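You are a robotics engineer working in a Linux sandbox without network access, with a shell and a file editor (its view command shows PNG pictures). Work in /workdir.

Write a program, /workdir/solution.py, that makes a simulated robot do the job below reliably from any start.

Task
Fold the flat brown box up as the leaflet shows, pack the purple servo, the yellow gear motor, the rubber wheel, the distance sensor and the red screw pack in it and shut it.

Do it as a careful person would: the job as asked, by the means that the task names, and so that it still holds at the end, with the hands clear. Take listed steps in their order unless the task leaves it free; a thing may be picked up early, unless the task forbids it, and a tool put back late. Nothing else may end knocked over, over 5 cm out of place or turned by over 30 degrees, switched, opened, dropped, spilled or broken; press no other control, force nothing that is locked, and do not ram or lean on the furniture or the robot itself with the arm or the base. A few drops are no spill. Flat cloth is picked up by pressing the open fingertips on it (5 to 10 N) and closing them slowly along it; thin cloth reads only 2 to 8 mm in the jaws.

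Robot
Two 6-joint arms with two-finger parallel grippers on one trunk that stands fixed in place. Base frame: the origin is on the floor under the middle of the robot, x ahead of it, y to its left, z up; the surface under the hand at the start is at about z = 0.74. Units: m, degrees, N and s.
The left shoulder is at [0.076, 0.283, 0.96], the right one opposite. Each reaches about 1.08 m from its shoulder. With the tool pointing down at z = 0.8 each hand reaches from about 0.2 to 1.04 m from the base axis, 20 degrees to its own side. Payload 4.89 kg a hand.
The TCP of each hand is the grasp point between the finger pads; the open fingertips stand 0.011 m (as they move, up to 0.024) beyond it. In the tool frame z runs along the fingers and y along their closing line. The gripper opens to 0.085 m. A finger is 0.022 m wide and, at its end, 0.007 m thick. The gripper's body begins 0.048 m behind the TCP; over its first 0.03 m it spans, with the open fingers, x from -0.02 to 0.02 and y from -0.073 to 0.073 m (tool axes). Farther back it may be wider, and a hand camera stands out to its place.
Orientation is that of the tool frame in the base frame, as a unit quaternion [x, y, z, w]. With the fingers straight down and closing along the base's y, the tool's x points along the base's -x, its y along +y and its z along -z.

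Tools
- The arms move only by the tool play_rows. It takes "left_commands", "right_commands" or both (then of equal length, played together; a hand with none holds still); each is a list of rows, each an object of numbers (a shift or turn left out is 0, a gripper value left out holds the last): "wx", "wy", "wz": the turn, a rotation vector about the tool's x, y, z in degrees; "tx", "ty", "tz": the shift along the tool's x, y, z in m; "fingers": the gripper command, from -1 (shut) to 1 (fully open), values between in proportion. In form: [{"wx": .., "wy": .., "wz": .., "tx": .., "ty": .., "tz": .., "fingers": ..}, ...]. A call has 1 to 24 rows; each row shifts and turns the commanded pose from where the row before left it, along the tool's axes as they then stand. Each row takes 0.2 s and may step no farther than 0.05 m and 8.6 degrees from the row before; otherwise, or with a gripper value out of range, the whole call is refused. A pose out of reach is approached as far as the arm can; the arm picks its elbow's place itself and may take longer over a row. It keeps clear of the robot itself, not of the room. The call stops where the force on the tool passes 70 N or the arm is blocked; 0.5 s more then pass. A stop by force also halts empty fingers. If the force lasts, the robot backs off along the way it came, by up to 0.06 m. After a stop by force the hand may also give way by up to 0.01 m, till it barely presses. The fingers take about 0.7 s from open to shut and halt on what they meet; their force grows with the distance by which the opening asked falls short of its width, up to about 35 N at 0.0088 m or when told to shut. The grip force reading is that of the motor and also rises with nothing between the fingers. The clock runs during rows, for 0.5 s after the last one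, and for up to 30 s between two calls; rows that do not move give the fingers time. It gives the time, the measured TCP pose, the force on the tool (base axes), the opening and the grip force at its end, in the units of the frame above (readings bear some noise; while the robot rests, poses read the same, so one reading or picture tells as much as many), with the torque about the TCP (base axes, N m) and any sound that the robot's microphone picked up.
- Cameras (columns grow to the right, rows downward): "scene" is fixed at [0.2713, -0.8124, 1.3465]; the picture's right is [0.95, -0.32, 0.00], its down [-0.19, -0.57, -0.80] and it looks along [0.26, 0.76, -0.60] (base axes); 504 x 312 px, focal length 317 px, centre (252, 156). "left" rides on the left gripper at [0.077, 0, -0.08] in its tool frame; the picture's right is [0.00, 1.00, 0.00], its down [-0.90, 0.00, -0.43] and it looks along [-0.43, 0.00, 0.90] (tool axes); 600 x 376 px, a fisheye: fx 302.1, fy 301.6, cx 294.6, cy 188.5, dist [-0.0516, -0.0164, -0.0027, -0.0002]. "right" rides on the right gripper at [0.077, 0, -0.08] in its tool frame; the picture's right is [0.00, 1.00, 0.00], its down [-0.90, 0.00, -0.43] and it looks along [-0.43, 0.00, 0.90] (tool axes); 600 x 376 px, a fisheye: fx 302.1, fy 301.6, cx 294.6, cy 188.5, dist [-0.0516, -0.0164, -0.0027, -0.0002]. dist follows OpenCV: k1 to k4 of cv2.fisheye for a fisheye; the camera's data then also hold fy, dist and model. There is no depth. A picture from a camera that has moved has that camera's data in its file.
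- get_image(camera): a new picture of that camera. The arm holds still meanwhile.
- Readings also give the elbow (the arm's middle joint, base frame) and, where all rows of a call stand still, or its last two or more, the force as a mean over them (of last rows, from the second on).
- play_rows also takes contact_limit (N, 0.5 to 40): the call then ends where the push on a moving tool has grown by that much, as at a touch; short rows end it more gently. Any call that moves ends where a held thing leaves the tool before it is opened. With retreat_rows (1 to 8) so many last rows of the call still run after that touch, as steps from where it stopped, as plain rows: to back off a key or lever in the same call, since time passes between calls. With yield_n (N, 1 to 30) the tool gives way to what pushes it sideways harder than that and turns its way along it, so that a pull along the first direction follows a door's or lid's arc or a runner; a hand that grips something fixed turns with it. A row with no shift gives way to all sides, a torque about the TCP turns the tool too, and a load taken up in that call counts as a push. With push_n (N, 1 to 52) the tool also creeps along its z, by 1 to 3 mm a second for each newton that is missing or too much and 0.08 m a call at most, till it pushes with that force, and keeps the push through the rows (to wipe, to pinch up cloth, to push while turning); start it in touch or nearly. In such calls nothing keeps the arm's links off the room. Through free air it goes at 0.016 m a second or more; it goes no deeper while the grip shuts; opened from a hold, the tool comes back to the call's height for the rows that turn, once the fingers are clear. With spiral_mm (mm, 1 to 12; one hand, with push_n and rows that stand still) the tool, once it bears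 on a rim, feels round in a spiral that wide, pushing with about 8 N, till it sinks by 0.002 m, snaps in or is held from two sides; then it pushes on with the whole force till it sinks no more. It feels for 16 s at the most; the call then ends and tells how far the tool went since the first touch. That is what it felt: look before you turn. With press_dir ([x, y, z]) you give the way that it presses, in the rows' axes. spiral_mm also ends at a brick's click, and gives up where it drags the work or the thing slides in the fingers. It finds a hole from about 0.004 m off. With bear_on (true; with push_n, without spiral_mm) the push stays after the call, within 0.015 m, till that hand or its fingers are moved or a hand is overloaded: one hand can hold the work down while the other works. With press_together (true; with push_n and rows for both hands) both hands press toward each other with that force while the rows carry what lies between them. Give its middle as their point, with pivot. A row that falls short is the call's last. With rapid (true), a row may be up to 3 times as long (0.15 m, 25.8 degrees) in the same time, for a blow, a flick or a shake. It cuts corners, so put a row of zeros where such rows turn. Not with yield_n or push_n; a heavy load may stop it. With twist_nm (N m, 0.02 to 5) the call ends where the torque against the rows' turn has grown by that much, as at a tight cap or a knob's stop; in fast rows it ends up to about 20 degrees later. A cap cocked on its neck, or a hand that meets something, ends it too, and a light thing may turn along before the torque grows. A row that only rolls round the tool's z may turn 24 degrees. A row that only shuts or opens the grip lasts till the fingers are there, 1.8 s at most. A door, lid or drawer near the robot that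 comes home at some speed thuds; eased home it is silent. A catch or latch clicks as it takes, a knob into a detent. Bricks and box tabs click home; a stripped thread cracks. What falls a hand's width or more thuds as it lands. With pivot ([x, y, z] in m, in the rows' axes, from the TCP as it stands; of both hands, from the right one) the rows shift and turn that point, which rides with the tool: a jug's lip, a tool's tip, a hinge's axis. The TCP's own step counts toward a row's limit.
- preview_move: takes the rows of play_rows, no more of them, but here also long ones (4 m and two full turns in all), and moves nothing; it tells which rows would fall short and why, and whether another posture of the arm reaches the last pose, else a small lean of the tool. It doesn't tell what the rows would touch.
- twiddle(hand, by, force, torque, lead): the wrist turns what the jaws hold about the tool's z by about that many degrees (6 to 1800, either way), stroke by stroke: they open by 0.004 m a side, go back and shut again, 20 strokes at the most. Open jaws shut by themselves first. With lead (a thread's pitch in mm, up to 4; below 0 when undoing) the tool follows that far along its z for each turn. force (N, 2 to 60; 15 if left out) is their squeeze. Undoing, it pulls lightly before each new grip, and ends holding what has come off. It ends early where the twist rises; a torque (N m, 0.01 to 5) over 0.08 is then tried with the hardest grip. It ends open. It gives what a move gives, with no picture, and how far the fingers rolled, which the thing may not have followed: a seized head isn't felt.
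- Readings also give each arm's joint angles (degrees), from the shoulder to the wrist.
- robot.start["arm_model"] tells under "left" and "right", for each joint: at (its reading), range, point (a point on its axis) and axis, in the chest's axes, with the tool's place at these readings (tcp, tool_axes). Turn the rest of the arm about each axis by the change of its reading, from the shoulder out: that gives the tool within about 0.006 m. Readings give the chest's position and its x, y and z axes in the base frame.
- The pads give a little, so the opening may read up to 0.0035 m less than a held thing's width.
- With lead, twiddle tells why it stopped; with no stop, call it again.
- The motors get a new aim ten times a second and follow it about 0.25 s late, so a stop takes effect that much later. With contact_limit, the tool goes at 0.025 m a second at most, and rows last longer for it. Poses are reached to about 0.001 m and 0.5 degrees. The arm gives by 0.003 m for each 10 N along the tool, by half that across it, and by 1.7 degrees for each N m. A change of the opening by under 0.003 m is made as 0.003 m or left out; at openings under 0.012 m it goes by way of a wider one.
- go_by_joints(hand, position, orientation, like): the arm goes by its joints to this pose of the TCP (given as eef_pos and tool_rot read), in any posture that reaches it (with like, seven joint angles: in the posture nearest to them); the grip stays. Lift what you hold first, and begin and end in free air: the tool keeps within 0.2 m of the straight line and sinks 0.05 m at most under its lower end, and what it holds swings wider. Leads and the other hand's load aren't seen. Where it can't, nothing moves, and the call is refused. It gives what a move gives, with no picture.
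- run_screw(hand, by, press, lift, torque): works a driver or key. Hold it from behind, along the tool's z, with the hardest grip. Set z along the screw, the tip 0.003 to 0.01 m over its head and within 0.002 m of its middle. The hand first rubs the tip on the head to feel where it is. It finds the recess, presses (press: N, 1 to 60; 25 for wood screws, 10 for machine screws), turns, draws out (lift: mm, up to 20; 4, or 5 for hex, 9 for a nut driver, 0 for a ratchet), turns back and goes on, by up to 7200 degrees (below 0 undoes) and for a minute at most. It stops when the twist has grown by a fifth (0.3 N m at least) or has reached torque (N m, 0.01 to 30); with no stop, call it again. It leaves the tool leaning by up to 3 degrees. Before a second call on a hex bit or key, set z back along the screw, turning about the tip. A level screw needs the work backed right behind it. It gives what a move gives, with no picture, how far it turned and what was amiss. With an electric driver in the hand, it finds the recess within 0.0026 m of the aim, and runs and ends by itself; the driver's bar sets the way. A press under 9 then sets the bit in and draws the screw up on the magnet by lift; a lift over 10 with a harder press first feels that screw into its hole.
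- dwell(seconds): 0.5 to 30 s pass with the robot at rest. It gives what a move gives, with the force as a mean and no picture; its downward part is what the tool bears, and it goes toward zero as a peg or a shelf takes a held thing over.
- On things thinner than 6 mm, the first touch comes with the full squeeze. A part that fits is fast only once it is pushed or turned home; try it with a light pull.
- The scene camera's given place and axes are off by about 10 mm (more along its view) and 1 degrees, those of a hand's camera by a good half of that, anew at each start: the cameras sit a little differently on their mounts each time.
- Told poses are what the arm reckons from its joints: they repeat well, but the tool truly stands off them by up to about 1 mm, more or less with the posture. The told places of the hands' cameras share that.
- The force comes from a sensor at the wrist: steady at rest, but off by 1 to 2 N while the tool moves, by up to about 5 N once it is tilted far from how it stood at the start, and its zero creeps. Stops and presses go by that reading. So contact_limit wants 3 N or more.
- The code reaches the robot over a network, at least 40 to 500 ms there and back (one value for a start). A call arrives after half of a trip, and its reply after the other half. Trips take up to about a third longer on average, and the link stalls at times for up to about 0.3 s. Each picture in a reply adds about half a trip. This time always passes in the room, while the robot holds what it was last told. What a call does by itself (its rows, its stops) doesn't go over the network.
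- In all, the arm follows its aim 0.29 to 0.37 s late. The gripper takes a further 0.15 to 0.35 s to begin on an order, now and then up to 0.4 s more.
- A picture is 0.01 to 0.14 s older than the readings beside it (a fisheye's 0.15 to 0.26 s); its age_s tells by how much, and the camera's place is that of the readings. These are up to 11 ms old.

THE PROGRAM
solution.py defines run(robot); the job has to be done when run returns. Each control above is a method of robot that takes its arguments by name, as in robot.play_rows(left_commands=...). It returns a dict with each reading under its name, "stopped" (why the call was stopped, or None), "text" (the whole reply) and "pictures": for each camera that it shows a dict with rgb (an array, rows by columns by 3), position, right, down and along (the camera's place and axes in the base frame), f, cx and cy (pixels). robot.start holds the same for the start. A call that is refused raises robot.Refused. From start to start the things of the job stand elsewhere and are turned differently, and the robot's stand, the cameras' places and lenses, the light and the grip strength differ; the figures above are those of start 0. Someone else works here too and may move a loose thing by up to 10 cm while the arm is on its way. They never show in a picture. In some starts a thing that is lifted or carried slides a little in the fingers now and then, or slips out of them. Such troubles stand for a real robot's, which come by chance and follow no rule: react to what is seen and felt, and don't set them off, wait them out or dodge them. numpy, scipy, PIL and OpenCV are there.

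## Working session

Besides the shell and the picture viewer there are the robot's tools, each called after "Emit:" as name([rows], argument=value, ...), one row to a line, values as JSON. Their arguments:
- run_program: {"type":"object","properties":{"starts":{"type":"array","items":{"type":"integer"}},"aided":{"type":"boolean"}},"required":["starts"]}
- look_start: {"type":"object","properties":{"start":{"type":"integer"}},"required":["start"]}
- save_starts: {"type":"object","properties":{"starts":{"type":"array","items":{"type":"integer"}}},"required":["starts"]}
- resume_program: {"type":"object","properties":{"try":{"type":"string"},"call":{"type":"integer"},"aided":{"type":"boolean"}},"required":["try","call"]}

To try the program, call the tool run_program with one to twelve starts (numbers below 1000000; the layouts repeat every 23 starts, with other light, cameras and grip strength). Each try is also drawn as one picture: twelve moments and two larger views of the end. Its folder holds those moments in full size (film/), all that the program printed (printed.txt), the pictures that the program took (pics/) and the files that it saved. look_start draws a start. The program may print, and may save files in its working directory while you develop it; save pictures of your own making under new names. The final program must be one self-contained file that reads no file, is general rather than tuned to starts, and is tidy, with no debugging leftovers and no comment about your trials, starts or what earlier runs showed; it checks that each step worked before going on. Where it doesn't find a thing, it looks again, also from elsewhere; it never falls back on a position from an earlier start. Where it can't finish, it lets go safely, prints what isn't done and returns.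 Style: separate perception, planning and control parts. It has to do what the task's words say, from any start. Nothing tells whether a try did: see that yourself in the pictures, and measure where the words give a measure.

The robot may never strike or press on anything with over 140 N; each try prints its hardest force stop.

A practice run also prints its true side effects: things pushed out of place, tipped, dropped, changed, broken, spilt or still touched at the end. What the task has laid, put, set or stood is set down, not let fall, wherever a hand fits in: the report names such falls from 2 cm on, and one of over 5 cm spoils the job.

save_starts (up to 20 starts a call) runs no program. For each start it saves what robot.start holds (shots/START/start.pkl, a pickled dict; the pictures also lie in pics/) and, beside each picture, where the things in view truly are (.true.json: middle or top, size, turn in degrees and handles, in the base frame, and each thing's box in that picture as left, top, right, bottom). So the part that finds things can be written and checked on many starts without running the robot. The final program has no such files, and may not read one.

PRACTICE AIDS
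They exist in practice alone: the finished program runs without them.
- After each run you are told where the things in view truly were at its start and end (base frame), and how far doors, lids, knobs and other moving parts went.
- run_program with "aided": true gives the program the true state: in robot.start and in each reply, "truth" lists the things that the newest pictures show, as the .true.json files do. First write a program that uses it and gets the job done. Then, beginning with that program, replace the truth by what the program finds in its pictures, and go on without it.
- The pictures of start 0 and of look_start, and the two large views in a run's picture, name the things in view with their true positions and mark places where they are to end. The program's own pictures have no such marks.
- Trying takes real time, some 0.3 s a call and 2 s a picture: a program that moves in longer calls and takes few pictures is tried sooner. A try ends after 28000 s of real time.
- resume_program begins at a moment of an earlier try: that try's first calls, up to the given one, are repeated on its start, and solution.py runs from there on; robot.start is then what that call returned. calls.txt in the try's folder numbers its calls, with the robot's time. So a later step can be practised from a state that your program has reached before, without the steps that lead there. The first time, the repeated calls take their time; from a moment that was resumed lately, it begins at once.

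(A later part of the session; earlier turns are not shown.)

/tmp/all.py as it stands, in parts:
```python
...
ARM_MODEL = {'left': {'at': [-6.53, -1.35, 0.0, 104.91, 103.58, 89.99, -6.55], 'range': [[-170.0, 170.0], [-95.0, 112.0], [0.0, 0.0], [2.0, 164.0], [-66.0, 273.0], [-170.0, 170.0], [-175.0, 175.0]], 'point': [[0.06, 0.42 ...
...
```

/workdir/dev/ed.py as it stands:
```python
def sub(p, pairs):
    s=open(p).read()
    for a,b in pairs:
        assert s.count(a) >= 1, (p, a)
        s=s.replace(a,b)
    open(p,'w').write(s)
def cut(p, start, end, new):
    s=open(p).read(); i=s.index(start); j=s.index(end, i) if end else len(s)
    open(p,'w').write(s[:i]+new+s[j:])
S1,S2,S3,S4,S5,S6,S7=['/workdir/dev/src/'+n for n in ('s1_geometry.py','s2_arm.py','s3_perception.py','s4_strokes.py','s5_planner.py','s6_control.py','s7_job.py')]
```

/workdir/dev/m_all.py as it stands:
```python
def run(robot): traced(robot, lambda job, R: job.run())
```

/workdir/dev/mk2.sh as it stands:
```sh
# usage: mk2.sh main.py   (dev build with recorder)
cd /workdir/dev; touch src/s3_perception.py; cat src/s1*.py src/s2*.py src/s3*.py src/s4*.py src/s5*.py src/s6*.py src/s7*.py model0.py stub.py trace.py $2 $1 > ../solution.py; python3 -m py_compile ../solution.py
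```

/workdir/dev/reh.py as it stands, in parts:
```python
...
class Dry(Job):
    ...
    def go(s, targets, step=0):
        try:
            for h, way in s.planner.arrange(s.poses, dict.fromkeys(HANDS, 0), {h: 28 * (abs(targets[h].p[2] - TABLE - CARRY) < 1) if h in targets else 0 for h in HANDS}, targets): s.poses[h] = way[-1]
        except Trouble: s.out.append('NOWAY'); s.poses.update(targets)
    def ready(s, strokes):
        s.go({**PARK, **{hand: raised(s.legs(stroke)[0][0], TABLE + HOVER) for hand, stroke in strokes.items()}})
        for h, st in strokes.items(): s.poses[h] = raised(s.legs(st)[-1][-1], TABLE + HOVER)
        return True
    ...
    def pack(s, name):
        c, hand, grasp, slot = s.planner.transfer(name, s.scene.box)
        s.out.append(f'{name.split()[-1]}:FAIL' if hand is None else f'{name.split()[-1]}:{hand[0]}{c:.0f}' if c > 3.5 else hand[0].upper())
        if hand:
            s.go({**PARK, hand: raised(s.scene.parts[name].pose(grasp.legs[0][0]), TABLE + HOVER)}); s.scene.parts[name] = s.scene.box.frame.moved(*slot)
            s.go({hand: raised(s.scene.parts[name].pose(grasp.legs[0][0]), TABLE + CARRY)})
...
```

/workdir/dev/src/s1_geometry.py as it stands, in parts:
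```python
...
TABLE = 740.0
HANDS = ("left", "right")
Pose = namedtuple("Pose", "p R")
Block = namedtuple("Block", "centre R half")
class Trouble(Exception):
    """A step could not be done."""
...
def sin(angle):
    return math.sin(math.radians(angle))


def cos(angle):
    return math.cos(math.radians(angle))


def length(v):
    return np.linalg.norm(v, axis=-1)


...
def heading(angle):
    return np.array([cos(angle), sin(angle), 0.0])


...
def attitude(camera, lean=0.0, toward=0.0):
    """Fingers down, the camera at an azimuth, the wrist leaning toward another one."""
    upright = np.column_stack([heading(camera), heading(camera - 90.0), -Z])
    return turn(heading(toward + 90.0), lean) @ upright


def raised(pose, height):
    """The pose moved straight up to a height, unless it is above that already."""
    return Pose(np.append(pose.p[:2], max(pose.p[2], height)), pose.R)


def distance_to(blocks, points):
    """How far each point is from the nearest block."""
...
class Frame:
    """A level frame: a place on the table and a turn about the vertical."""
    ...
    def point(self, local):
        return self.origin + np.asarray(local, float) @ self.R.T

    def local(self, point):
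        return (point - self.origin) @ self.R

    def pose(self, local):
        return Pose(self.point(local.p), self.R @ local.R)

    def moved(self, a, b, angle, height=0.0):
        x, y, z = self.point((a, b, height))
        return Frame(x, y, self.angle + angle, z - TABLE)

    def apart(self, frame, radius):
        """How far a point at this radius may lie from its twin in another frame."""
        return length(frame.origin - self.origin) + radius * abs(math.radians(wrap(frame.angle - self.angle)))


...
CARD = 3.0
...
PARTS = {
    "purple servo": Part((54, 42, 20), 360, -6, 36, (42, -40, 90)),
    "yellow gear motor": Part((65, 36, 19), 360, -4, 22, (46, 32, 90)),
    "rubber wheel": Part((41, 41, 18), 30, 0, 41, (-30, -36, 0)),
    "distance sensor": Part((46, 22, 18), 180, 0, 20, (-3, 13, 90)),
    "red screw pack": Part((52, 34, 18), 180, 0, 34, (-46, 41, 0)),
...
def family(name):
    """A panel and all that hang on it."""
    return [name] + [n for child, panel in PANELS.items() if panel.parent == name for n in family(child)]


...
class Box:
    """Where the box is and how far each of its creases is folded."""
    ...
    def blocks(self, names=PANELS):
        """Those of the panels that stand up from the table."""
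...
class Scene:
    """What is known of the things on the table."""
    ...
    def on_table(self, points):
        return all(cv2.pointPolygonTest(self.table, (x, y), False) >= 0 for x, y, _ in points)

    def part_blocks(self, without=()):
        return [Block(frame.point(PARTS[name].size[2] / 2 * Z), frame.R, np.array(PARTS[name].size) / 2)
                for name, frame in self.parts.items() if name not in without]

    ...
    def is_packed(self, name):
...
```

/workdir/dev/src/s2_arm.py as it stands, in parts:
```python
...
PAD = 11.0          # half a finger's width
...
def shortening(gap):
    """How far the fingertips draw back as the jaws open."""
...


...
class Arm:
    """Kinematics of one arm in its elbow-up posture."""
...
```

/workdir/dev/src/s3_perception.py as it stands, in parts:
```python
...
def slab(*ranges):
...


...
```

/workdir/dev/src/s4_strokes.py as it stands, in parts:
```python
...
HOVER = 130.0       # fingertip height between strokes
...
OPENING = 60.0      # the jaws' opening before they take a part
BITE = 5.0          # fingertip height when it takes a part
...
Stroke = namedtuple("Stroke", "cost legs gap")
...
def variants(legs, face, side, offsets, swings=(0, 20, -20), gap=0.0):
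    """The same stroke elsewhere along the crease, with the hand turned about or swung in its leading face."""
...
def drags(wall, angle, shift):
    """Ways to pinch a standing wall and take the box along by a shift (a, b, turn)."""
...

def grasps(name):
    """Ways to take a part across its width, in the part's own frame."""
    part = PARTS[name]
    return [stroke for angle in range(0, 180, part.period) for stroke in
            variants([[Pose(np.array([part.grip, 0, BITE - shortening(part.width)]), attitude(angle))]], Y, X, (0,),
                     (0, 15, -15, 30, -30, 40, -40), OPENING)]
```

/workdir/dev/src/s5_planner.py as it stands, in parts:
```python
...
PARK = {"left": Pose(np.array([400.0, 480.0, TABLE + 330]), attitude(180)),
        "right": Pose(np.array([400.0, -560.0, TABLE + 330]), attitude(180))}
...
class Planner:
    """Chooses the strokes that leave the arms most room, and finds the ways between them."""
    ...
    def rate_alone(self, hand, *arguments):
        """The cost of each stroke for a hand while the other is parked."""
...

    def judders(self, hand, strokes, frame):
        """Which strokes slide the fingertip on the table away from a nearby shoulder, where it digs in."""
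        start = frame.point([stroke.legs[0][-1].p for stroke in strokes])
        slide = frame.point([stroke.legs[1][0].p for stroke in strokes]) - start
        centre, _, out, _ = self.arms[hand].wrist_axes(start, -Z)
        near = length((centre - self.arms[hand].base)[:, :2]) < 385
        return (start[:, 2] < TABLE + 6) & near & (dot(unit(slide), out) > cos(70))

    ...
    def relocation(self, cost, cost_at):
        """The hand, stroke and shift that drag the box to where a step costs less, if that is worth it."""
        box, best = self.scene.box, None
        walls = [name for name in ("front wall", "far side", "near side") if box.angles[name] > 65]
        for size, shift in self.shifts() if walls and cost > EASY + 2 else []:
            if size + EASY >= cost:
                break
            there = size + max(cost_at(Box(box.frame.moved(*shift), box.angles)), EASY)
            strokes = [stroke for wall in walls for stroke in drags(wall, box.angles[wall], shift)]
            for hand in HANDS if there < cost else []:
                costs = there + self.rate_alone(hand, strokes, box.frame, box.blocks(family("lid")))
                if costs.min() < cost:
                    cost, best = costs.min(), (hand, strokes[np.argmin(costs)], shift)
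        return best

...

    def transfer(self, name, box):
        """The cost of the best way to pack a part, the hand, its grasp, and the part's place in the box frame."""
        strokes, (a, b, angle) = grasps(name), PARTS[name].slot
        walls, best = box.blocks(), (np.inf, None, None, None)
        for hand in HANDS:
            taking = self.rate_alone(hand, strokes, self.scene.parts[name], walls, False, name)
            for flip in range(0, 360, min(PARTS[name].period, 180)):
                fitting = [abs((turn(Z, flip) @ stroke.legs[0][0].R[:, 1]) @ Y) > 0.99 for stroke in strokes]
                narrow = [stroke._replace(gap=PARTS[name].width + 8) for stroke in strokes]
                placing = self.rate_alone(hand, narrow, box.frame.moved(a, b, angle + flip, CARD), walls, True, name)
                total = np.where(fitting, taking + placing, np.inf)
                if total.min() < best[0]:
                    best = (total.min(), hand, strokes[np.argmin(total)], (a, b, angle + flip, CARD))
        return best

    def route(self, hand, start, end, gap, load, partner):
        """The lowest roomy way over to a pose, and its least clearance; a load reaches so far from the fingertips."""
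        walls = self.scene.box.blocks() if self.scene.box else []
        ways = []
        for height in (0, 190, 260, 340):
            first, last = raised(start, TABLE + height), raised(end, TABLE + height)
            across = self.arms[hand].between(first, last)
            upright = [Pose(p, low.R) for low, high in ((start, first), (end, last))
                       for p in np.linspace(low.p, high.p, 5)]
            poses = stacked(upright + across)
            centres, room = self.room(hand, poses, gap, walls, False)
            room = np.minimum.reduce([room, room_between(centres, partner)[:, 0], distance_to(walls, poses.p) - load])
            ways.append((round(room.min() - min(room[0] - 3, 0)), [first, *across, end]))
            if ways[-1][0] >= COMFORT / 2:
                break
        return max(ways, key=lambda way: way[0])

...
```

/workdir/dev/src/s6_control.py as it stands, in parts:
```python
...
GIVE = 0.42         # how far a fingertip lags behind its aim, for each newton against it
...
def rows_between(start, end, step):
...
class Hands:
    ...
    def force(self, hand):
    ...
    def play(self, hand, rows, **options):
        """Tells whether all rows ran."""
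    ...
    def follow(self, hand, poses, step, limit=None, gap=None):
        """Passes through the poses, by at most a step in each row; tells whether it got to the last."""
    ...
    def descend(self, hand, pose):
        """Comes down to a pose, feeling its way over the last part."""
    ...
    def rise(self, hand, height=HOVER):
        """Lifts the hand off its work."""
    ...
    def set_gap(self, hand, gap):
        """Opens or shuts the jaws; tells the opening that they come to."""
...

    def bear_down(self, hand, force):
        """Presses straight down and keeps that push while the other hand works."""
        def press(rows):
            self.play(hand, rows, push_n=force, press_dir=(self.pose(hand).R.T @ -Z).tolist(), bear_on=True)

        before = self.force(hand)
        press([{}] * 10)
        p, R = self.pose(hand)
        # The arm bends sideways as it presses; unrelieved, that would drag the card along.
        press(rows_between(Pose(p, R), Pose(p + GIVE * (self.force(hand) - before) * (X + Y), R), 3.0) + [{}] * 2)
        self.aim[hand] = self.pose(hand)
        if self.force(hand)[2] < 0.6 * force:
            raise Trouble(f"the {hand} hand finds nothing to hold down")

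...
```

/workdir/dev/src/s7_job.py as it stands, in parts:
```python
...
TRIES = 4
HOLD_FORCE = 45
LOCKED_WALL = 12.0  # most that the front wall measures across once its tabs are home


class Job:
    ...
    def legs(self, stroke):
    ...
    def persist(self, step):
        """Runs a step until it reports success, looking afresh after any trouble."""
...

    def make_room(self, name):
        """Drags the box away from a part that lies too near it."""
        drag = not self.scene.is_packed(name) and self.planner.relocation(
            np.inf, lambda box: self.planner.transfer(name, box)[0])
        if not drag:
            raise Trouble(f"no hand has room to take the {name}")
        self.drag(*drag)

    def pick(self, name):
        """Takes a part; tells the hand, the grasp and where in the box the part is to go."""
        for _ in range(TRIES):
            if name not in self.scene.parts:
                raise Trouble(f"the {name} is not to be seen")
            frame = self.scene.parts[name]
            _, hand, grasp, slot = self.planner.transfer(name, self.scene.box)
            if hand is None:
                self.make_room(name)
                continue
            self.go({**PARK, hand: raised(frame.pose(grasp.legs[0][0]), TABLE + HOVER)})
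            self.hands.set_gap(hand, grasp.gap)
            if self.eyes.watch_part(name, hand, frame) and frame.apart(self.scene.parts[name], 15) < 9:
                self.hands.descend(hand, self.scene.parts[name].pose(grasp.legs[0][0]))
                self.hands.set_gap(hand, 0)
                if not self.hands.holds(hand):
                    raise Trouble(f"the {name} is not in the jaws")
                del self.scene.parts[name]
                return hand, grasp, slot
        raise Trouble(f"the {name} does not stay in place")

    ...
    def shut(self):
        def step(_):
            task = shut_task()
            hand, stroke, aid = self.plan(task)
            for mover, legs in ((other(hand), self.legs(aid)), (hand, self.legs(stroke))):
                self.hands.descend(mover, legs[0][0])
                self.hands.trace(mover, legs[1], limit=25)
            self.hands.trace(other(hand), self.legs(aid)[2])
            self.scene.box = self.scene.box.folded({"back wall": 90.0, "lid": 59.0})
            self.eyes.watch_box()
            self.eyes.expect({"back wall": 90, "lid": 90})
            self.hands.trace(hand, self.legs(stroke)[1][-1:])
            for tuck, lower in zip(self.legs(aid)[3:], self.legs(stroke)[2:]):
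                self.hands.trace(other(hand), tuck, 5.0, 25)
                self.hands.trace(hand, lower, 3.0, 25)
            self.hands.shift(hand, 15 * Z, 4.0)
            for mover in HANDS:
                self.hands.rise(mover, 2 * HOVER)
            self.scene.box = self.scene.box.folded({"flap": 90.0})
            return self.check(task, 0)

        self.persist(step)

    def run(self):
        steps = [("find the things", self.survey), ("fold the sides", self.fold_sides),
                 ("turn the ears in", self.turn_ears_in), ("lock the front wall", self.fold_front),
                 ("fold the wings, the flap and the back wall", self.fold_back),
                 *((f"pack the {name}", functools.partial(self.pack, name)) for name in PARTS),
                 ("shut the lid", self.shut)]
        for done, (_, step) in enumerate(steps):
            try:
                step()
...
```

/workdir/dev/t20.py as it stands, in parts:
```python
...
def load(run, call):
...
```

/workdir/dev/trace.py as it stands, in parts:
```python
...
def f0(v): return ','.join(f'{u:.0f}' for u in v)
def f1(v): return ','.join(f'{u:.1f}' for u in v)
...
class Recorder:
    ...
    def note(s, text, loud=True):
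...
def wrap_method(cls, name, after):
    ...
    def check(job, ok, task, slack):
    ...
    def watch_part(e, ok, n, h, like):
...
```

Emit:
resume_program(try="068_start171", call=598, aided=true)

```text
start 171: the program ran to its end; ended at 1449 s after 98 calls; force stops 2, the hardest at 70 N; side effects: none; picture: runs/073_start171/film.png
truly, at the start (base frame, m): flat brown box middle [0.322, -0.077, 0.741], turned 179.0 degrees; purple servo middle [0.274, 0.184, 0.75], turned 111.0 degrees; flat brown box inside top [0.322, -0.078, 0.743], turned 179.0 degrees; yellow gear motor middle [0.432, 0.153, 0.749], turned 166.0 degrees; rubber wheel middle [0.536, 0.118, 0.749], turned -12.0 degrees; distance sensor middle [0.527, 0.188, 0.749], turned 56.0 degrees; red screw pack middle [0.612, 0.099, 0.749], turned 82.0 degrees; box leaflet middle [0.699, -0.22, 0.873], turned -74.0 degrees; flat brown box left side middle [0.436, -0.078, 0.741], turned to -0.0 degrees (shut 90.0, open 0.0); flat brown box left front ear middle [0.436, 0.035, 0.741], turned to -0.0 degrees (shut 90.0, open 0.0); flat brown box left back ear middle [0.434, -0.19, 0.741], turned to 0.0 degrees (shut 90.0, open 0.0); flat brown box front wall middle [0.323, 0.037, 0.741], turned to -0.0 degrees (shut 90.0, open 0.0); door lever middle [0.922, 0.461, 1.021], turned to -0.0 degrees (shut 0.0, open 40.0); flat brown box back wall middle [0.321, -0.19, 0.741], turned to -0.0 degrees (shut 90.0, open 0.0); flat brown box left lid wing middle [0.423, -0.302, 0.741], turned to 0.0 degrees (shut 90.0, open 0.0); flat brown box wall top middle [0.324, 0.066, 0.741], turned to -0.0 degrees (shut 90.0, open 0.0)
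truly, at the end (base frame, m): flat brown box wall top middle [0.352, 0.075, 0.795], turned to 83.9 degrees (shut 90.0, open 0.0); flat brown box lid middle [0.356, -0.015, 0.791], turned to 94.4 degrees (shut 90.0, open 0.0); flat brown box inner wall middle [0.352, 0.071, 0.769], turned to 95.3 degrees (shut 90.0, open 0.0); flat brown box front wall middle [0.352, 0.078, 0.768], turned to 89.5 degrees (shut 90.0, open 0.0); flat brown box lid flap middle [0.352, 0.067, 0.766], turned to 85.4 degrees (shut 90.0, open 0.0); flat brown box back wall middle [0.36, -0.096, 0.768], turned to 87.7 degrees (shut 90.0, open 0.0); flat brown box left side middle [0.442, -0.004, 0.768], turned to 89.7 degrees (shut 90.0, open 0.0); flat brown box right side middle [0.269, -0.012, 0.768], turned to 89.7 degrees (shut 90.0, open 0.0); box leaflet middle [0.699, -0.22, 0.873], turned -74.0 degrees
truly, parts that move: flat brown box left side turns from 90 (shut) to 0 (open) degrees: -0 at the start, -0 to 153.6 on the way, 89.7 at the end; flat brown box left front ear turns from 90 (shut) to 0 (open) degrees: -0 at the start, -48.2 to 144.6 on the way, 89.6 at the end; flat brown box left back ear turns from 90 (shut) to 0 (open) degrees: 0 at the start, -48.1 to 168.9 on the way, 90.1 at the end; flat brown box front wall turns from 90 (shut) to 0 (open) degrees: -0 at the start, -0 to 90 on the way, 89.5 at the end; door lever turns from 0 (shut) to 40 (open) degrees: -0 at the start, -0 to -0 on the way, -0 at the end; flat brown box back wall turns from 90 (shut) to 0 (open) degrees: -0 at the start, -0.2 to 90.5 on the way, 87.7 at the end; flat brown box left lid wing turns from 90 (shut) to 0 (open) degrees: 0 at the start, 0 to 168.4 on the way, 88.1 at the end; flat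 brown box wall top turns from 90 (shut) to 0 (open) degrees: -0 at the start, -0 to 129.4 on the way, 83.9 at the end
over 20.4,-45.3,85.4 F -0,-2,2 g0.0/32N f=51 l=59 fw=88 fw=90 nw=89 bw=90
tuck -0.6,82.5,61.5 F 0,2,-0 g0.0/33N f=92 l=58 fw=88 fw=90 nw=89 bw=90
lower 21.3,-39.4,80.1 F -1,-5,9 g0.0/32N f=104 l=65 fw=88 fw=90 nw=89 bw=90
tuck -0.0,80.4,63.6 F -2,2,-1 g0.0/34N f=100 l=65 fw=88 fw=90 nw=89 bw=90
lower 21.1,-25.1,71.5 F -1,-8,13 g0.0/33N f=134 l=75 fw=88 fw=90 nw=89 bw=90
tuck 0.0,150.3,100.1 F -1,-1,-1 g0.0/35N f=96 l=80 fw=88 fw=90 nw=89 bw=90
lower 20.3,-22.2,58.8 F -1,-0,4 g0.0/32N f=89 l=91 fw=88 fw=90 nw=89 bw=90
off 20.1,-22.3,73.0 F -0,-0,0 g0.0/32N f=89 l=90 fw=88 fw=90 nw=89 bw=88
#54 box moved 20 e-0.6,0.8,0.1
#54 1322s bw=86/88 l=93/90 e-0.6,0.8,0.1
30s 19.4,-36.3,259.9 F -1,-1,0 g0.0/32N f=89 l=90 fw=88 fw=90 nw=89 bw=88
press 0.0,54.0,65.5 F -0,-0,-0 g0.0/35N f=89 l=90 fw=88 fw=90 nw=89 bw=88
press 0.0,54.1,62.5 F -0,-1,-0 g0.0/33N f=89 l=91 fw=88 fw=90 nw=89 bw=88
press -0.2,54.1,58.9 F -0,-0,0 g0.0/33N f=88 l=92 fw=88 fw=90 nw=89 bw=88
press -0.2,54.1,54.3 F -1,0,1 g0.0/32N f=86 l=93 fw=88 fw=90 nw=89 bw=88
press 0.0,54.1,51.2 F -1,-0,1 g0.0/33N f=86 l=94 fw=88 fw=90 nw=89 bw=88
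press 0.1,54.4,51.0 F -1,-1,1 g0.0/33N f=86 l=94 fw=88 fw=90 nw=89 bw=88
off 0.0,54.9,260.1 F -0,-1,-1 g0.0/35N f=85 l=94 fw=88 fw=90 nw=89 bw=88
30s 19.4,-36.3,259.7 F -1,-1,0 g0.0/32N f=85 l=94 fw=88 fw=90 nw=89 bw=88
30s 19.4,-36.3,259.7 F -1,-1,0 g0.0/32N f=85 l=94 fw=88 fw=90 nw=89 bw=88
calls 95 sim 1385s real 274s cpu 6s
```

```bash
cd /workdir/dev; export OMP_NUM_THREADS=1; cat /tmp/t32.txt; cat > t33.py <<'EOF'
# feasibility of packing after a part has been moved
from reh import *
arms={hand: Arm(ARM_MODEL[hand], np.array([0, 0, 960.]), side) for hand, side in zip(HANDS, (1, -1))}
def state(k):
    d=pickle.load(open(f'/tmp/packstate{k}.pkl','rb')); s=Scene(); s.box = Box(Frame(*d['frame']), d['angles']); s.parts = {n: Frame(*f) for n, f in d['parts'].items()}; s.obstacles = [Block(*b) for b in d['obstacles']]; s.table = d['table']; s.home=Frame(*d['home']); return s
def cases(k,N):
    rng=np.random.default_rng(k)
    for i,name in enumerate(PARTS):
        for _ in range(N):
            s=state(k)
            for n in list(PARTS)[:i]: s.parts[n]=s.box.frame.moved(*PARTS[n].slot,CARD)
            F0=s.parts[name]
            for _ in range(50):
                r,t=rng.uniform(55,100),rng.uniform(0,360); F=F0.moved(r*cos(t),r*sin(t),rng.uniform(-25,25))
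                pts=F.point(slab(*[np.linspace(-v/2,v/2,5) for v in PARTS[name].size[:2]],(10,)))
                if distance_to(s.part_blocks([name])+s.box.blocks()+s.obstacles,pts).min()>10 and np.abs(s.box.frame.local(F.origin)[:2]).max()>90: break
            s.parts[name]=F
            yield s,name
if __name__=='__main__':
  for k in map(int,sys.argv[2:]):
    out=[];t0=time.time()
    for s,name in cases(k,int(sys.argv[1])):
        c,hand,g,slot=Planner(arms,s).transfer(name,s.box)
        if c>6: F=s.parts[name]; out.append(f"{name.split()[-1]}@{F.origin[0]:.0f},{F.origin[1]:.0f}(box {s.box.frame.local(F.origin)[0]:.0f},{s.box.frame.local(F.origin)[1]:.0f}):{c:.0f}")
    print(k,f'{time.time()-t0:.0f}s',*out,flush=True)
EOF
timeout 560 python3 t33.py 6 0 1 2 3 4 5 6 7
```

```text
8 l l l l r r l l l r r r D50,40,0 l r r r
9 l l l l r r l l l r r D-25,0,0 r D25,40,0 l r r r
10 r D50,-40,0 l l l r r l l l r r r D25,80,0 l r r r
11 l l l l r r l l l r r r D50,40,0 l r r r
12 l l l l r r l l l r r r D50,40,0 l r r r
13 l l l l r r l l l r r r l r r r
14 l r l l r r l l l r r r l r r r
15 l l l l r r l l l r r r D50,80,0 l r r r
16 l l l l r r l l l r r l l r r r
17 l r l l r D25,40,0 r l l l r r r D25,80,0 l r r r
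18 l r l l r r l l l r r D-25,40,0 l r r D50,80,-20 r D25,-0,-10 l:r4
19 l D-25,-0,0 r l l r D50,-0,0 r l l l r r fw:r5 D25,80,0 l r r r
20 l r l l r r l l l r r r D50,40,0 l r r r
21 r l l l r r l l l r r D-50,0,0 r D50,80,0 l r r r
22 l l l l r r l l l r r fw:l4 D-25,0,10 r r r r
0 4s servo@535,205(box 42,285):8 sensor@684,-38(box 223,65):inf sensor@770,-10(box 305,104):9 pack@583,-81(box 129,8):inf pack@575,-59(box 118,29):inf
1 4s pack@606,-248(box 123,-112):inf pack@598,-277(box 113,-140):inf pack@584,-275(box 100,-137):inf
2 4s
3 4s
4 4s motor@960,62(box 169,261):11 motor@984,48(box 195,252):16
5 4s
6 4s sensor@466,116(box 88,117):inf pack@685,-40(box 320,-19):inf pack@671,-58(box 308,-38):13
7 4s
```

```bash
cd /workdir/dev; export OMP_NUM_THREADS=1; cat > e2.py <<'EOF'
from ed import *
cut(S4, 'def grasps(name):', None, '''def grasps(name, tight):
    """Ways to take a part across its width, in the part's own frame; tight ones are for a part that is hard to get at."""
    part = PARTS[name]
    offsets, opening = ((0, -10, 10), part.width + 14) if tight else ((0,), OPENING)
    strokes = [stroke for angle in range(0, 180, part.period) for stroke in
               variants([[Pose(np.array([part.grip, 0, BITE - shortening(part.width)]), attitude(angle))]], Y,
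                        heading(angle), offsets, (0, 15, -15, 30, -30, 40, -40, 50, -50), opening)]
    return [stroke._replace(cost=stroke.cost + 4 * tight) for stroke in strokes]


''')
sub(S5, [('''        strokes, (a, b, angle) = grasps(name), PARTS[name].slot
        walls, best = box.blocks(), (np.inf, None, None, None)
        for hand in HANDS:
''','''        walls, (a, b, angle), best = box.blocks(), PARTS[name].slot, (np.inf, None, None, None)
        for strokes, hand in itertools.product((grasps(name, False), grasps(name, True)), HANDS):
            if strokes[0].cost >= best[0]:
                break
''')])
EOF
python3 e2.py; cat > t34.py <<'EOF'
from t33 import *
s=state(4); s.box=Box(Frame(700,-178,-11),s.box.angles); s.parts['purple servo']=s.box.frame.moved(*PARTS['purple servo'].slot,CARD)
name='yellow gear motor'
for F in (s.parts[name],Frame(1048,-36,1),Frame(1048,-16,1),Frame(1048,-16,40),Frame(1020,-16,90)):
    s.parts[name]=F; c,hand,g,slot=Planner(arms,s).transfer(name,s.box); print(c,hand,g and (g.gap,g.legs[0][0].p,g.legs[0][0].R[:,2]),slot)
EOF
python3 t34.py; timeout 500 python3 t33.py 6 $(seq 0 22)
```

```text
10.698811474971528 right (60.0, array([-4. ,  0. , 10.2]), array([ 0.5,  0. , -0.9])) (46, 32, 270, 3.0)
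inf None None None
inf None None None
inf None None None
inf None None None
0 5s servo@535,205(box 42,285):8 sensor@684,-38(box 223,65):16 sensor@770,-10(box 305,104):9 pack@583,-81(box 129,8):14 pack@575,-59(box 118,29):inf
1 5s pack@606,-248(box 123,-112):inf pack@598,-277(box 113,-140):inf pack@584,-275(box 100,-137):inf
2 5s
3 5s
4 5s motor@960,62(box 169,261):11 motor@984,48(box 195,252):16
5 5s
6 5s sensor@466,116(box 88,117):18 pack@685,-40(box 320,-19):inf pack@671,-58(box 308,-38):13
7 4s
8 5s pack@667,-66(box 119,140):6
9 5s pack@709,-88(box 262,-27):inf pack@669,-78(box 223,-13):23
10 5s servo@176,175(box -224,211):inf servo@181,212(box -220,249):inf motor@416,93(box 17,132):18 motor@416,93(box 17,133):12 pack@563,14(box 165,55):9
11 5s motor@441,22(box -4,141):7
12 5s motor@763,-68(box 243,128):10 motor@679,-106(box 171,71):7
13 5s motor@405,63(box -78,136):11 sensor@607,101(box 119,193):9
14 5s sensor@802,-136(box 309,-84):inf sensor@764,-172(box 266,-114):inf sensor@768,-181(box 268,-122):inf sensor@781,-162(box 284,-107):inf
15 5s servo@193,57(box -254,144):inf servo@215,156(box -230,243):inf servo@170,65(box -276,152):inf pack@651,-126(box 202,-46):18 pack@708,-107(box 259,-28):11
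16 5s motor@734,-21(box 278,88):28
17 6s sensor@649,-131(box 215,-26):13 sensor@612,-131(box 179,-34):18 sensor@614,-164(box 189,-65):inf sensor@624,-159(box 197,-58):inf
18 6s sensor@712,141(box 271,37):inf
19 6s servo@412,107(box -97,186):19 servo@527,214(box -11,317):7 sensor@491,122(box -24,219):11
20 5s pack@424,42(box -87,137):9
21 6s servo@423,7(box -33,135):13 servo@436,6(box -20,133):inf servo@416,3(box -40,132):15 motor@734,-43(box 270,47):15 motor@585,-38(box 123,70):28 sensor@620,99(box 174,202):11
22 6s sensor@581,-222(box 141,-80):6
```

```bash
cd /workdir/dev; export OMP_NUM_THREADS=1; cat > t35.py <<'EOF'
from t33 import *
s=state(4); s.box=Box(Frame(700,-178,-11),s.box.angles); s.parts['purple servo']=s.box.frame.moved(*PARTS['purple servo'].slot,CARD)
name='yellow gear motor'; P=Planner(arms,s)
def tk(P,s,name):
    out=[]
    for t in (False,True):
        st=grasps(name,t)
        for h in HANDS:
            c=P.rate_alone(h,st,s.parts[name],s.box.blocks(),False,name); k=c.argmin(); out.append(f'{h[0]}{c[k]:.0f}' + (f' z{st[k].legs[0][0].R[2,2]:.2f}' if c[k]<99 else ''))
    return out
for F in (s.parts[name],Frame(1048,-36,1),Frame(1048,-16,1),Frame(1048,-16,40),Frame(1020,-16,90),Frame(1020,-16,60),Frame(1060,40,12),Frame(1000,60,12)):
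    s.parts[name]=F; print(F.origin,F.angle,tk(P,s,name))
for k in (0,1,6,9,14,17,18,21):
    for s,name in cases(k,6):
        P=Planner(arms,s)
        if P.transfer(name,s.box)[0]==np.inf:
            F=s.parts[name]; print(k,name,F.origin,s.box.frame.local(F.origin),'leaf',distance_to(s.obstacles,F.origin).round(),tk(P,s,name))
EOF
python3 t35.py
```

```text
[985.9 -15.1 740. ] 12.0 ['l3 z-0.64', 'r2 z-0.87', 'l7 z-0.77', 'r6 z-0.87']
[1048.  -36.  740.] 1.0 ['linf', 'rinf', 'linf', 'rinf']
[1048.  -16.  740.] 1.0 ['linf', 'r8 z-0.64', 'linf', 'r9 z-0.64']
[1048.  -16.  740.] 40.0 ['linf', 'rinf', 'linf', 'rinf']
[1020.  -16.  740.] 90.0 ['linf', 'rinf', 'linf', 'rinf']
[1020.  -16.  740.] 60.0 ['linf', 'rinf', 'linf', 'rinf']
[1060.   40.  740.] 12.0 ['linf', 'rinf', 'linf', 'rinf']
[1000.   60.  740.] 12.0 ['l2 z-0.77', 'r3 z-0.64', 'l6 z-0.77', 'r7 z-0.64']
0 red screw pack [575.1 -59.1 740. ] [118.5  29.    0. ] leaf 140.0 ['linf', 'rinf', 'linf', 'rinf']
1 red screw pack [ 606.2 -248.3  740. ] [ 123.3 -112.     0. ] leaf 66.0 ['linf', 'rinf', 'linf', 'rinf']
1 red screw pack [ 598.  -276.5  740. ] [ 113.2 -139.7    0. ] leaf 73.0 ['linf', 'rinf', 'linf', 'rinf']
1 red screw pack [ 584.2 -274.5  740. ] [  99.6 -136.8    0. ] leaf 87.0 ['linf', 'r10 z-0.77', 'linf', 'r14 z-0.77']
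6 red screw pack [685.1 -40.4 740. ] [320.4 -19.2   0. ] leaf 27.0 ['linf', 'rinf', 'linf', 'rinf']
9 red screw pack [708.7 -88.2 740. ] [261.9 -26.6   0. ] leaf 88.0 ['linf', 'rinf', 'linf', 'rinf']
14 distance sensor [ 802.  -135.9  740. ] [309.3 -83.9   0. ] leaf 93.0 ['linf', 'rinf', 'linf', 'rinf']
14 distance sensor [ 764.2 -172.5  740. ] [ 266.  -113.8    0. ] leaf 58.0 ['linf', 'rinf', 'linf', 'rinf']
14 distance sensor [ 767.9 -180.5  740. ] [ 268.4 -122.4    0. ] leaf 61.0 ['linf', 'rinf', 'linf', 'rinf']
14 distance sensor [ 781.2 -162.5  740. ] [ 284.4 -106.7    0. ] leaf 74.0 ['linf', 'rinf', 'linf', 'rinf']
17 distance sensor [ 614.3 -163.5  740. ] [189.1 -65.2   0. ] leaf 60.0 ['linf', 'rinf', 'linf', 'rinf']
17 distance sensor [ 623.7 -158.7  740. ] [197.1 -58.3   0. ] leaf 69.0 ['linf', 'rinf', 'linf', 'rinf']
18 distance sensor [711.9 141.2 740. ] [270.5  36.8   0. ] leaf 56.0 ['linf', 'rinf', 'l14 z-0.64', 'rinf']
21 purple servo [435.7   6.1 740. ] [-20.1 132.6   0. ] leaf 286.0 ['linf', 'rinf', 'linf', 'rinf']
```

```bash
cd /workdir/dev; export OMP_NUM_THREADS=1; cat > e3.py <<'EOF'
from ed import *
cut(S4, 'def grasps(name, tight):', None, '''def grasps(name):
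    """Ways to take a part across its width, in the part's own frame."""
    part = PARTS[name]
    return [stroke for angle in range(0, 180, part.period) for stroke in
            variants([[Pose(np.array([part.grip, 0, BITE - shortening(part.width)]), attitude(angle))]], Y, X, (0,),
                     (0, 15, -15, 30, -30, 40, -40), OPENING)]


def slides(name, shift):
    """Ways to set the shut fingers' edge on a part and draw it along the table, in the part's own frame."""
    above, strokes = np.array([PARTS[name].grip, 0, PARTS[name].size[2] + 8]), []
    for lean, toward, flip in itertools.product((10, 30, 45), range(0, 360, 30), (0, 180)):
        p, R = above - PAD * (cos(lean) * heading(toward) - sin(lean) * Z), attitude(toward + flip, lean, toward)
        strokes.append(Stroke(lean / 20, [[Pose(p, R)], [Pose(p + shift, R)]], 0.0))
    return strokes


def presses():
    """Ways to press the front of the lid down level with the walls."""
    return [stroke for camera in (90, 180) for stroke in
            variants([[Pose(np.array([0, 50, 56.0]), attitude(camera))]], X, X, (0,))]


''')
sub(S5, [('''    def transfer(self, name, box):
''','''    def transfer(self, name, frame, box):
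'''),('''        walls, (a, b, angle), best = box.blocks(), PARTS[name].slot, (np.inf, None, None, None)
        for strokes, hand in itertools.product((grasps(name, False), grasps(name, True)), HANDS):
            if strokes[0].cost >= best[0]:
                break
            taking = self.rate_alone(hand, strokes, self.scene.parts[name], walls, False, name)
''','''        strokes, (a, b, angle) = grasps(name), PARTS[name].slot
        walls, best = box.blocks(), (np.inf, None, None, None)
        for hand in HANDS:
            taking = self.rate_alone(hand, strokes, frame, walls, False, name)
'''),
('''    def judders(self''','''    def single(self, strokes, *arguments):
        """The cost of the best of some strokes that need one hand only, the hand and the stroke."""
        costs = np.array([self.rate_alone(hand, strokes, *arguments) for hand in HANDS])
        hand, k = np.unravel_index(costs.argmin(), costs.shape)
        return costs[hand, k], HANDS[hand], strokes[k]

    def judders(self'''),
('''            strokes = [stroke for wall in walls for stroke in drags(wall, box.angles[wall], shift)]
            for hand in HANDS if there < cost else []:
                costs = there + self.rate_alone(hand, strokes, box.frame, box.blocks(family("lid")))
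                if costs.min() < cost:
                    cost, best = costs.min(), (hand, strokes[np.argmin(costs)], shift)
''','''            if there < cost:
                strokes = [stroke for wall in walls for stroke in drags(wall, box.angles[wall], shift)]
                dragging, hand, stroke = self.single(strokes, box.frame, box.blocks(family("lid")))
                if there + dragging < cost:
                    cost, best = there + dragging, (hand, stroke, shift)
'''),
('''    def route(self''','''    def retrieval(self, name):
        """The hand and the stroke that slide a part, clear of all other things, to where it can be taken."""
        frame, box, (cost, best) = self.scene.parts[name], self.scene.box, (np.inf, None)
        things = box.blocks() + self.scene.part_blocks([name]) + self.scene.obstacles
        body = slab(*(np.linspace(-size / 2, size / 2, 5) for size in PARTS[name].size[:2]), [10])
        for distance, angle in itertools.product((50, 90), range(0, 360, 30)):
            shift = distance * heading(angle)
            there = frame.moved(*shift)
            room = distance_to(things, frame.point(body + np.linspace(0, 1, 6)[:, None, None] * shift)).min(1)
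            if room.min() > min(room[0], 15) - 1 and self.scene.on_table([there.origin]):
                sliding, hand, stroke = self.single(slides(name, shift), frame, box.blocks(), False, name)
                total = sliding + self.transfer(name, there, box)[0] + 50 / room[-1] if sliding < cost else np.inf
                if total < cost:
                    cost, best = total, (hand, stroke)
        return best

    def route(self'''),
])
sub(S6, [('''    def bear_down(self, hand, force):
        """Presses straight down and keeps that push while the other hand works."""
        def press(rows):
            self.play(hand, rows, push_n=force, press_dir=(self.pose(hand).R.T @ -Z).tolist(), bear_on=True)

        before = self.force(hand)
        press([{}] * 10)
        p, R = self.pose(hand)
        # The arm bends sideways as it presses; unrelieved, that would drag the card along.
        press(rows_between(Pose(p, R), Pose(p + GIVE * (self.force(hand) - before) * (X + Y), R), 3.0) + [{}] * 2)
        self.aim[hand] = self.pose(hand)
        if self.force(hand)[2] < 0.6 * force:
''','''    def press(self, hand, force, by=0 * Z, step=3.0, wait=2):
        """Presses straight down, shifts sideways under that push, and keeps it up."""
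        p, R = self.pose(hand)
        rows = rows_between(Pose(p, R), Pose(p + by * (X + Y), R), step) + [{}] * wait
        self.play(hand, rows, push_n=force, press_dir=(R.T @ -Z).tolist(), bear_on=True)
        self.aim[hand] = self.pose(hand)

    def bear_down(self, hand, force):
        """Holds the card down while the other hand works."""
        before = self.force(hand)
        self.press(hand, force, wait=10)
        # The arm bends sideways as it presses; unrelieved, that would drag the card along.
        self.press(hand, force, GIVE * (self.force(hand) - before))
        if self.force(hand)[2] < 0.6 * force:
''')])
sub(S7, [('''HOLD_FORCE = 45
''','''HOLD_FORCE = 45
SLIDE_FORCE = 10
'''),
('''    def make_room(self, name):
        """Drags the box away from a part that lies too near it."""
        drag = not self.scene.is_packed(name) and self.planner.relocation(
            np.inf, lambda box: self.planner.transfer(name, box)[0])
        if not drag:
            raise Trouble(f"no hand has room to take the {name}")
        self.drag(*drag)
''','''    def slide(self, name, hand, stroke):
        frame = self.scene.parts[name]
        start, end = (frame.pose(leg[0]) for leg in stroke.legs)
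        self.go({**PARK, hand: raised(start, TABLE + HOVER)})
        self.hands.set_gap(hand, 0)
        if self.eyes.watch_part(name, hand, frame) and frame.apart(self.scene.parts[name], 15) < 20:
            self.hands.descend(hand, self.scene.parts[name].pose(stroke.legs[0][0]))
            self.hands.press(hand, SLIDE_FORCE, wait=8)
            self.hands.press(hand, SLIDE_FORCE, end.p - start.p, 5.0)
            self.hands.rise(hand)
            self.eyes.watch_part(name, hand, frame)

    def make_room(self, name):
        """Drags the box away from a part that no hand can take, or else slides the part into the open."""
        if not self.scene.is_packed(name):
            frame = self.scene.parts[name]
            if drag := self.planner.relocation(np.inf, lambda box: self.planner.transfer(name, frame, box)[0]):
                return self.drag(*drag)
            if slide := self.planner.retrieval(name):
                return self.slide(name, *slide)
        raise Trouble(f"no hand has room to take the {name}")
'''),
('self.planner.transfer(name, self.scene.box)','self.planner.transfer(name, frame, self.scene.box)'),
('''            return self.check(task, 0)

        self.persist(step)
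''','''            return self.check(task, 0)

        self.persist(step)

    def seat_lid(self):
        """Only friction holds the lid, which may have come up a little at its front."""
        cost, hand, stroke = self.planner.single(presses(), self.scene.box.frame, [])
        if cost < np.inf and self.ready({hand: stroke}):
            self.hands.follow(hand, [raised(self.legs(stroke)[0][0], TABLE + 75)], 20.0)
            self.hands.follow(hand, self.legs(stroke)[0], 3.0, 8)
            self.hands.rise(hand)
'''),
('''            return self.check(task, 0)

        self.persist(step)

    def seat_lid''','''            return self.check(task, 0)

        self.persist(step)
        self.seat_lid()

    def seat_lid'''),
])
sub('reh.py',[('transfer(name, s.scene.box)','transfer(name, s.scene.parts[name], s.scene.box)')])
sub('t33.py',[('transfer(name,s.box)','transfer(name,s.parts[name],s.box)')])
EOF
python3 e3.py; cat > t35.py <<'EOF'
from t33 import *
s=state(4); s.box=Box(Frame(700,-178,-11),s.box.angles); s.parts['purple servo']=s.box.frame.moved(*PARTS['purple servo'].slot,CARD)
name='yellow gear motor'; P=Planner(arms,s)
def tk(P,s,name):
    t=time.time(); r=P.retrieval(name); F=s.parts[name]
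    return (f'{r[0]} by {F.R@(r[1].legs[1][0].p-r[1].legs[0][0].p)} z {F.R@r[1].legs[0][0].R[:,2]}' if r else 'NONE')+f' {time.time()-t:.1f}s'
for F in (Frame(1048,-36,1),Frame(1048,-16,1),Frame(1048,-16,40),Frame(1020,-16,90),Frame(1020,-16,60),Frame(1060,40,12),Frame(1080,-10,12)):
    s.parts[name]=F; print(F.origin,F.angle,tk(P,s,name))
for k in range(23):
    for s,name in cases(k,6):
        P=Planner(arms,s)
        if P.transfer(name,s.parts[name],s.box)[0]==np.inf:
            F=s.parts[name]; print(k,name,F.origin[:2],s.box.frame.local(F.origin)[:2],'leaf',distance_to(s.obstacles,F.origin).round(),tk(P,s,name),flush=True)
EOF
python3 t35.py
```

```text
[1048.  -36.  740.] 1.0 right by [-90.   -1.6   0. ] z [ 0.6  0.4 -0.7] 0.1s
[1048.  -16.  740.] 1.0 right by [-90.   -1.6   0. ] z [ 0.6  0.4 -0.7] 0.1s
[1048.  -16.  740.] 40.0 right by [-88.6 -15.6   0. ] z [ 0.7  0.1 -0.7] 0.1s
[1020.  -16.  740.] 90.0 right by [-90.   0.   0.] z [ 0.7 -0.  -0.7] 0.2s
[1020.  -16.  740.] 60.0 right by [-90.   0.   0.] z [ 0.7 -0.  -0.7] 0.2s
[1060.   40.  740.] 12.0 NONE 0.0s
[1080.  -10.  740.] 12.0 NONE 0.0s
0 distance sensor [683.6 -38.2] [223.   64.7] leaf 31.0 left by [-66.  -61.1   0. ] z [-0.1  0.1 -1. ] 0.5s
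0 red screw pack [583.1 -81.4] [129.5   8. ] leaf 132.0 left by [ 34.6 -83.1   0. ] z [-0.1 -0.1 -1. ] 1.0s
0 red screw pack [575.1 -59.1] [118.5  29. ] leaf 140.0 left by [ 41.6 -79.8   0. ] z [-0.  -0.2 -1. ] 0.9s
1 red screw pack [ 606.2 -248.3] [ 123.3 -112. ] leaf 66.0 left by [49.  75.5  0. ] z [-0.3 -0.4 -0.9] 0.7s
1 red screw pack [ 598.  -276.5] [ 113.2 -139.7] leaf 73.0 right by [ -0.7 -90.    0. ] z [-0.3  0.6 -0.7] 0.5s
1 red screw pack [ 584.2 -274.5] [  99.6 -136.8] leaf 87.0 right by [ 28.6 -85.3   0. ] z [-0.5 -0.5 -0.7] 0.5s
6 distance sensor [466.3 116. ] [ 88.4 116.8] leaf 264.0 left by [-15.4  88.7   0. ] z [-0.2  0.1 -1. ] 1.0s
6 red screw pack [685.1 -40.4] [320.4 -19.2] leaf 27.0 left by [-89.9  -4.5   0. ] z [-0.2  0.1 -1. ] 0.9s
9 red screw pack [708.7 -88.2] [261.9 -26.6] leaf 88.0 left by [-69.5  57.2   0. ] z [-0.3 -0.4 -0.9] 0.3s
9 red screw pack [669. -78.] [223.4 -12.6] leaf 71.0 left by [-25.6  42.9   0. ] z [ 0.  -0.2 -1. ] 0.6s
10 purple servo [175.9 174.5] [-224.   210.9] leaf 427.0 left by [ 83.1 -34.6   0. ] z [ 0.1  0.1 -1. ] 0.2s
10 purple servo [180.5 212.4] [-219.8  248.9] leaf 443.0 NONE 0.0s
10 yellow gear motor [416.3  92.6] [ 17.4 131.8] leaf 184.0 left by [-49.7  75.1   0. ] z [ 0.2  0.  -1. ] 0.9s
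10 yellow gear motor [416.2  93.5] [ 17.3 132.7] leaf 184.0 left by [-56.8  69.8   0. ] z [ 0.2 -0.1 -1. ] 0.7s
14 distance sensor [ 802.  -135.9] [309.3 -83.9] leaf 93.0 left by [-85.9  26.8   0. ] z [-0.2 -0.7 -0.7] 0.1s
14 distance sensor [ 764.2 -172.5] [ 266.  -113.8] leaf 58.0 NONE 0.0s
14 distance sensor [ 767.9 -180.5] [ 268.4 -122.4] leaf 61.0 NONE 0.1s
14 distance sensor [ 781.2 -162.5] [ 284.4 -106.7] leaf 74.0 NONE 0.1s
15 purple servo [192.6  56.5] [-253.8  143.8] leaf 451.0 left by [88.1 18.3  0. ] z [ 0.2  0.  -1. ] 0.2s
15 purple servo [214.9 155.6] [-229.9  242.5] leaf 491.0 left by [ 79.3 -42.5   0. ] z [-0.1  0.1 -1. ] 0.2s
15 purple servo [170.4  64.8] [-275.8  152.4] leaf 475.0 NONE 0.1s
15 red screw pack [ 651.4 -126.1] [202.1 -46.2] leaf 68.0 left by [ 8.6 89.6  0. ] z [ 0.3 -0.6 -0.7] 0.6s
16 yellow gear motor [734.4 -21.1] [278.4  87.7] leaf 27.0 left by [-89.4 -10.3   0. ] z [-0.2 -0.  -1. ] 0.5s
17 distance sensor [ 612.2 -131.1] [179.5 -34.1] leaf 68.0 left by [57.  69.7  0. ] z [ 0.3 -0.7 -0.7] 1.0s
17 distance sensor [ 614.3 -163.5] [189.1 -65.2] leaf 60.0 NONE 0.7s
17 distance sensor [ 623.7 -158.7] [197.1 -58.3] leaf 69.0 NONE 0.6s
18 distance sensor [711.9 141.2] [270.5  36.8] leaf 56.0 left by [-70.4 -56.1   0. ] z [ 0.5  0.1 -0.9] 0.6s
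21 purple servo [435.7   6.1] [-20.1 132.6] leaf 286.0 left by [-23.3  44.3   0. ] z [ 0.2 -0.  -1. ] 0.4s
21 purple servo [416.4   3.3] [-39.6 132.1] leaf 304.0 left by [ 4.6 49.8  0. ] z [ 0.2  0.1 -1. ] 0.3s
21 yellow gear motor [585.  -38.5] [122.7  70.2] leaf 130.0 left by [53.1 72.7  0. ] z [-0.1  0.2 -1. ] 0.8s
```

```bash
cd /workdir/dev
cat >> trace.py <<'EOF'
_instr = instrument
def instrument(R):
    _instr(R)
    def slide(job, r, name, hand, st):
        t = R.T.get(name); R.note(f"#{R.n} slide {name} {hand} z{f1(st.legs[0][0].R[:, 2])} by {length(st.legs[1][0].p - st.legs[0][0].p):.0f} now " + (f"{f0(np.array(t['centre']) * 1000)} yaw {t['yaw']} tilt {t['tilt']}" if t else ''))
    wrap_method(Job, 'slide', slide)
EOF
sh mk2.sh m_all.py
```

```text
(no output)
```

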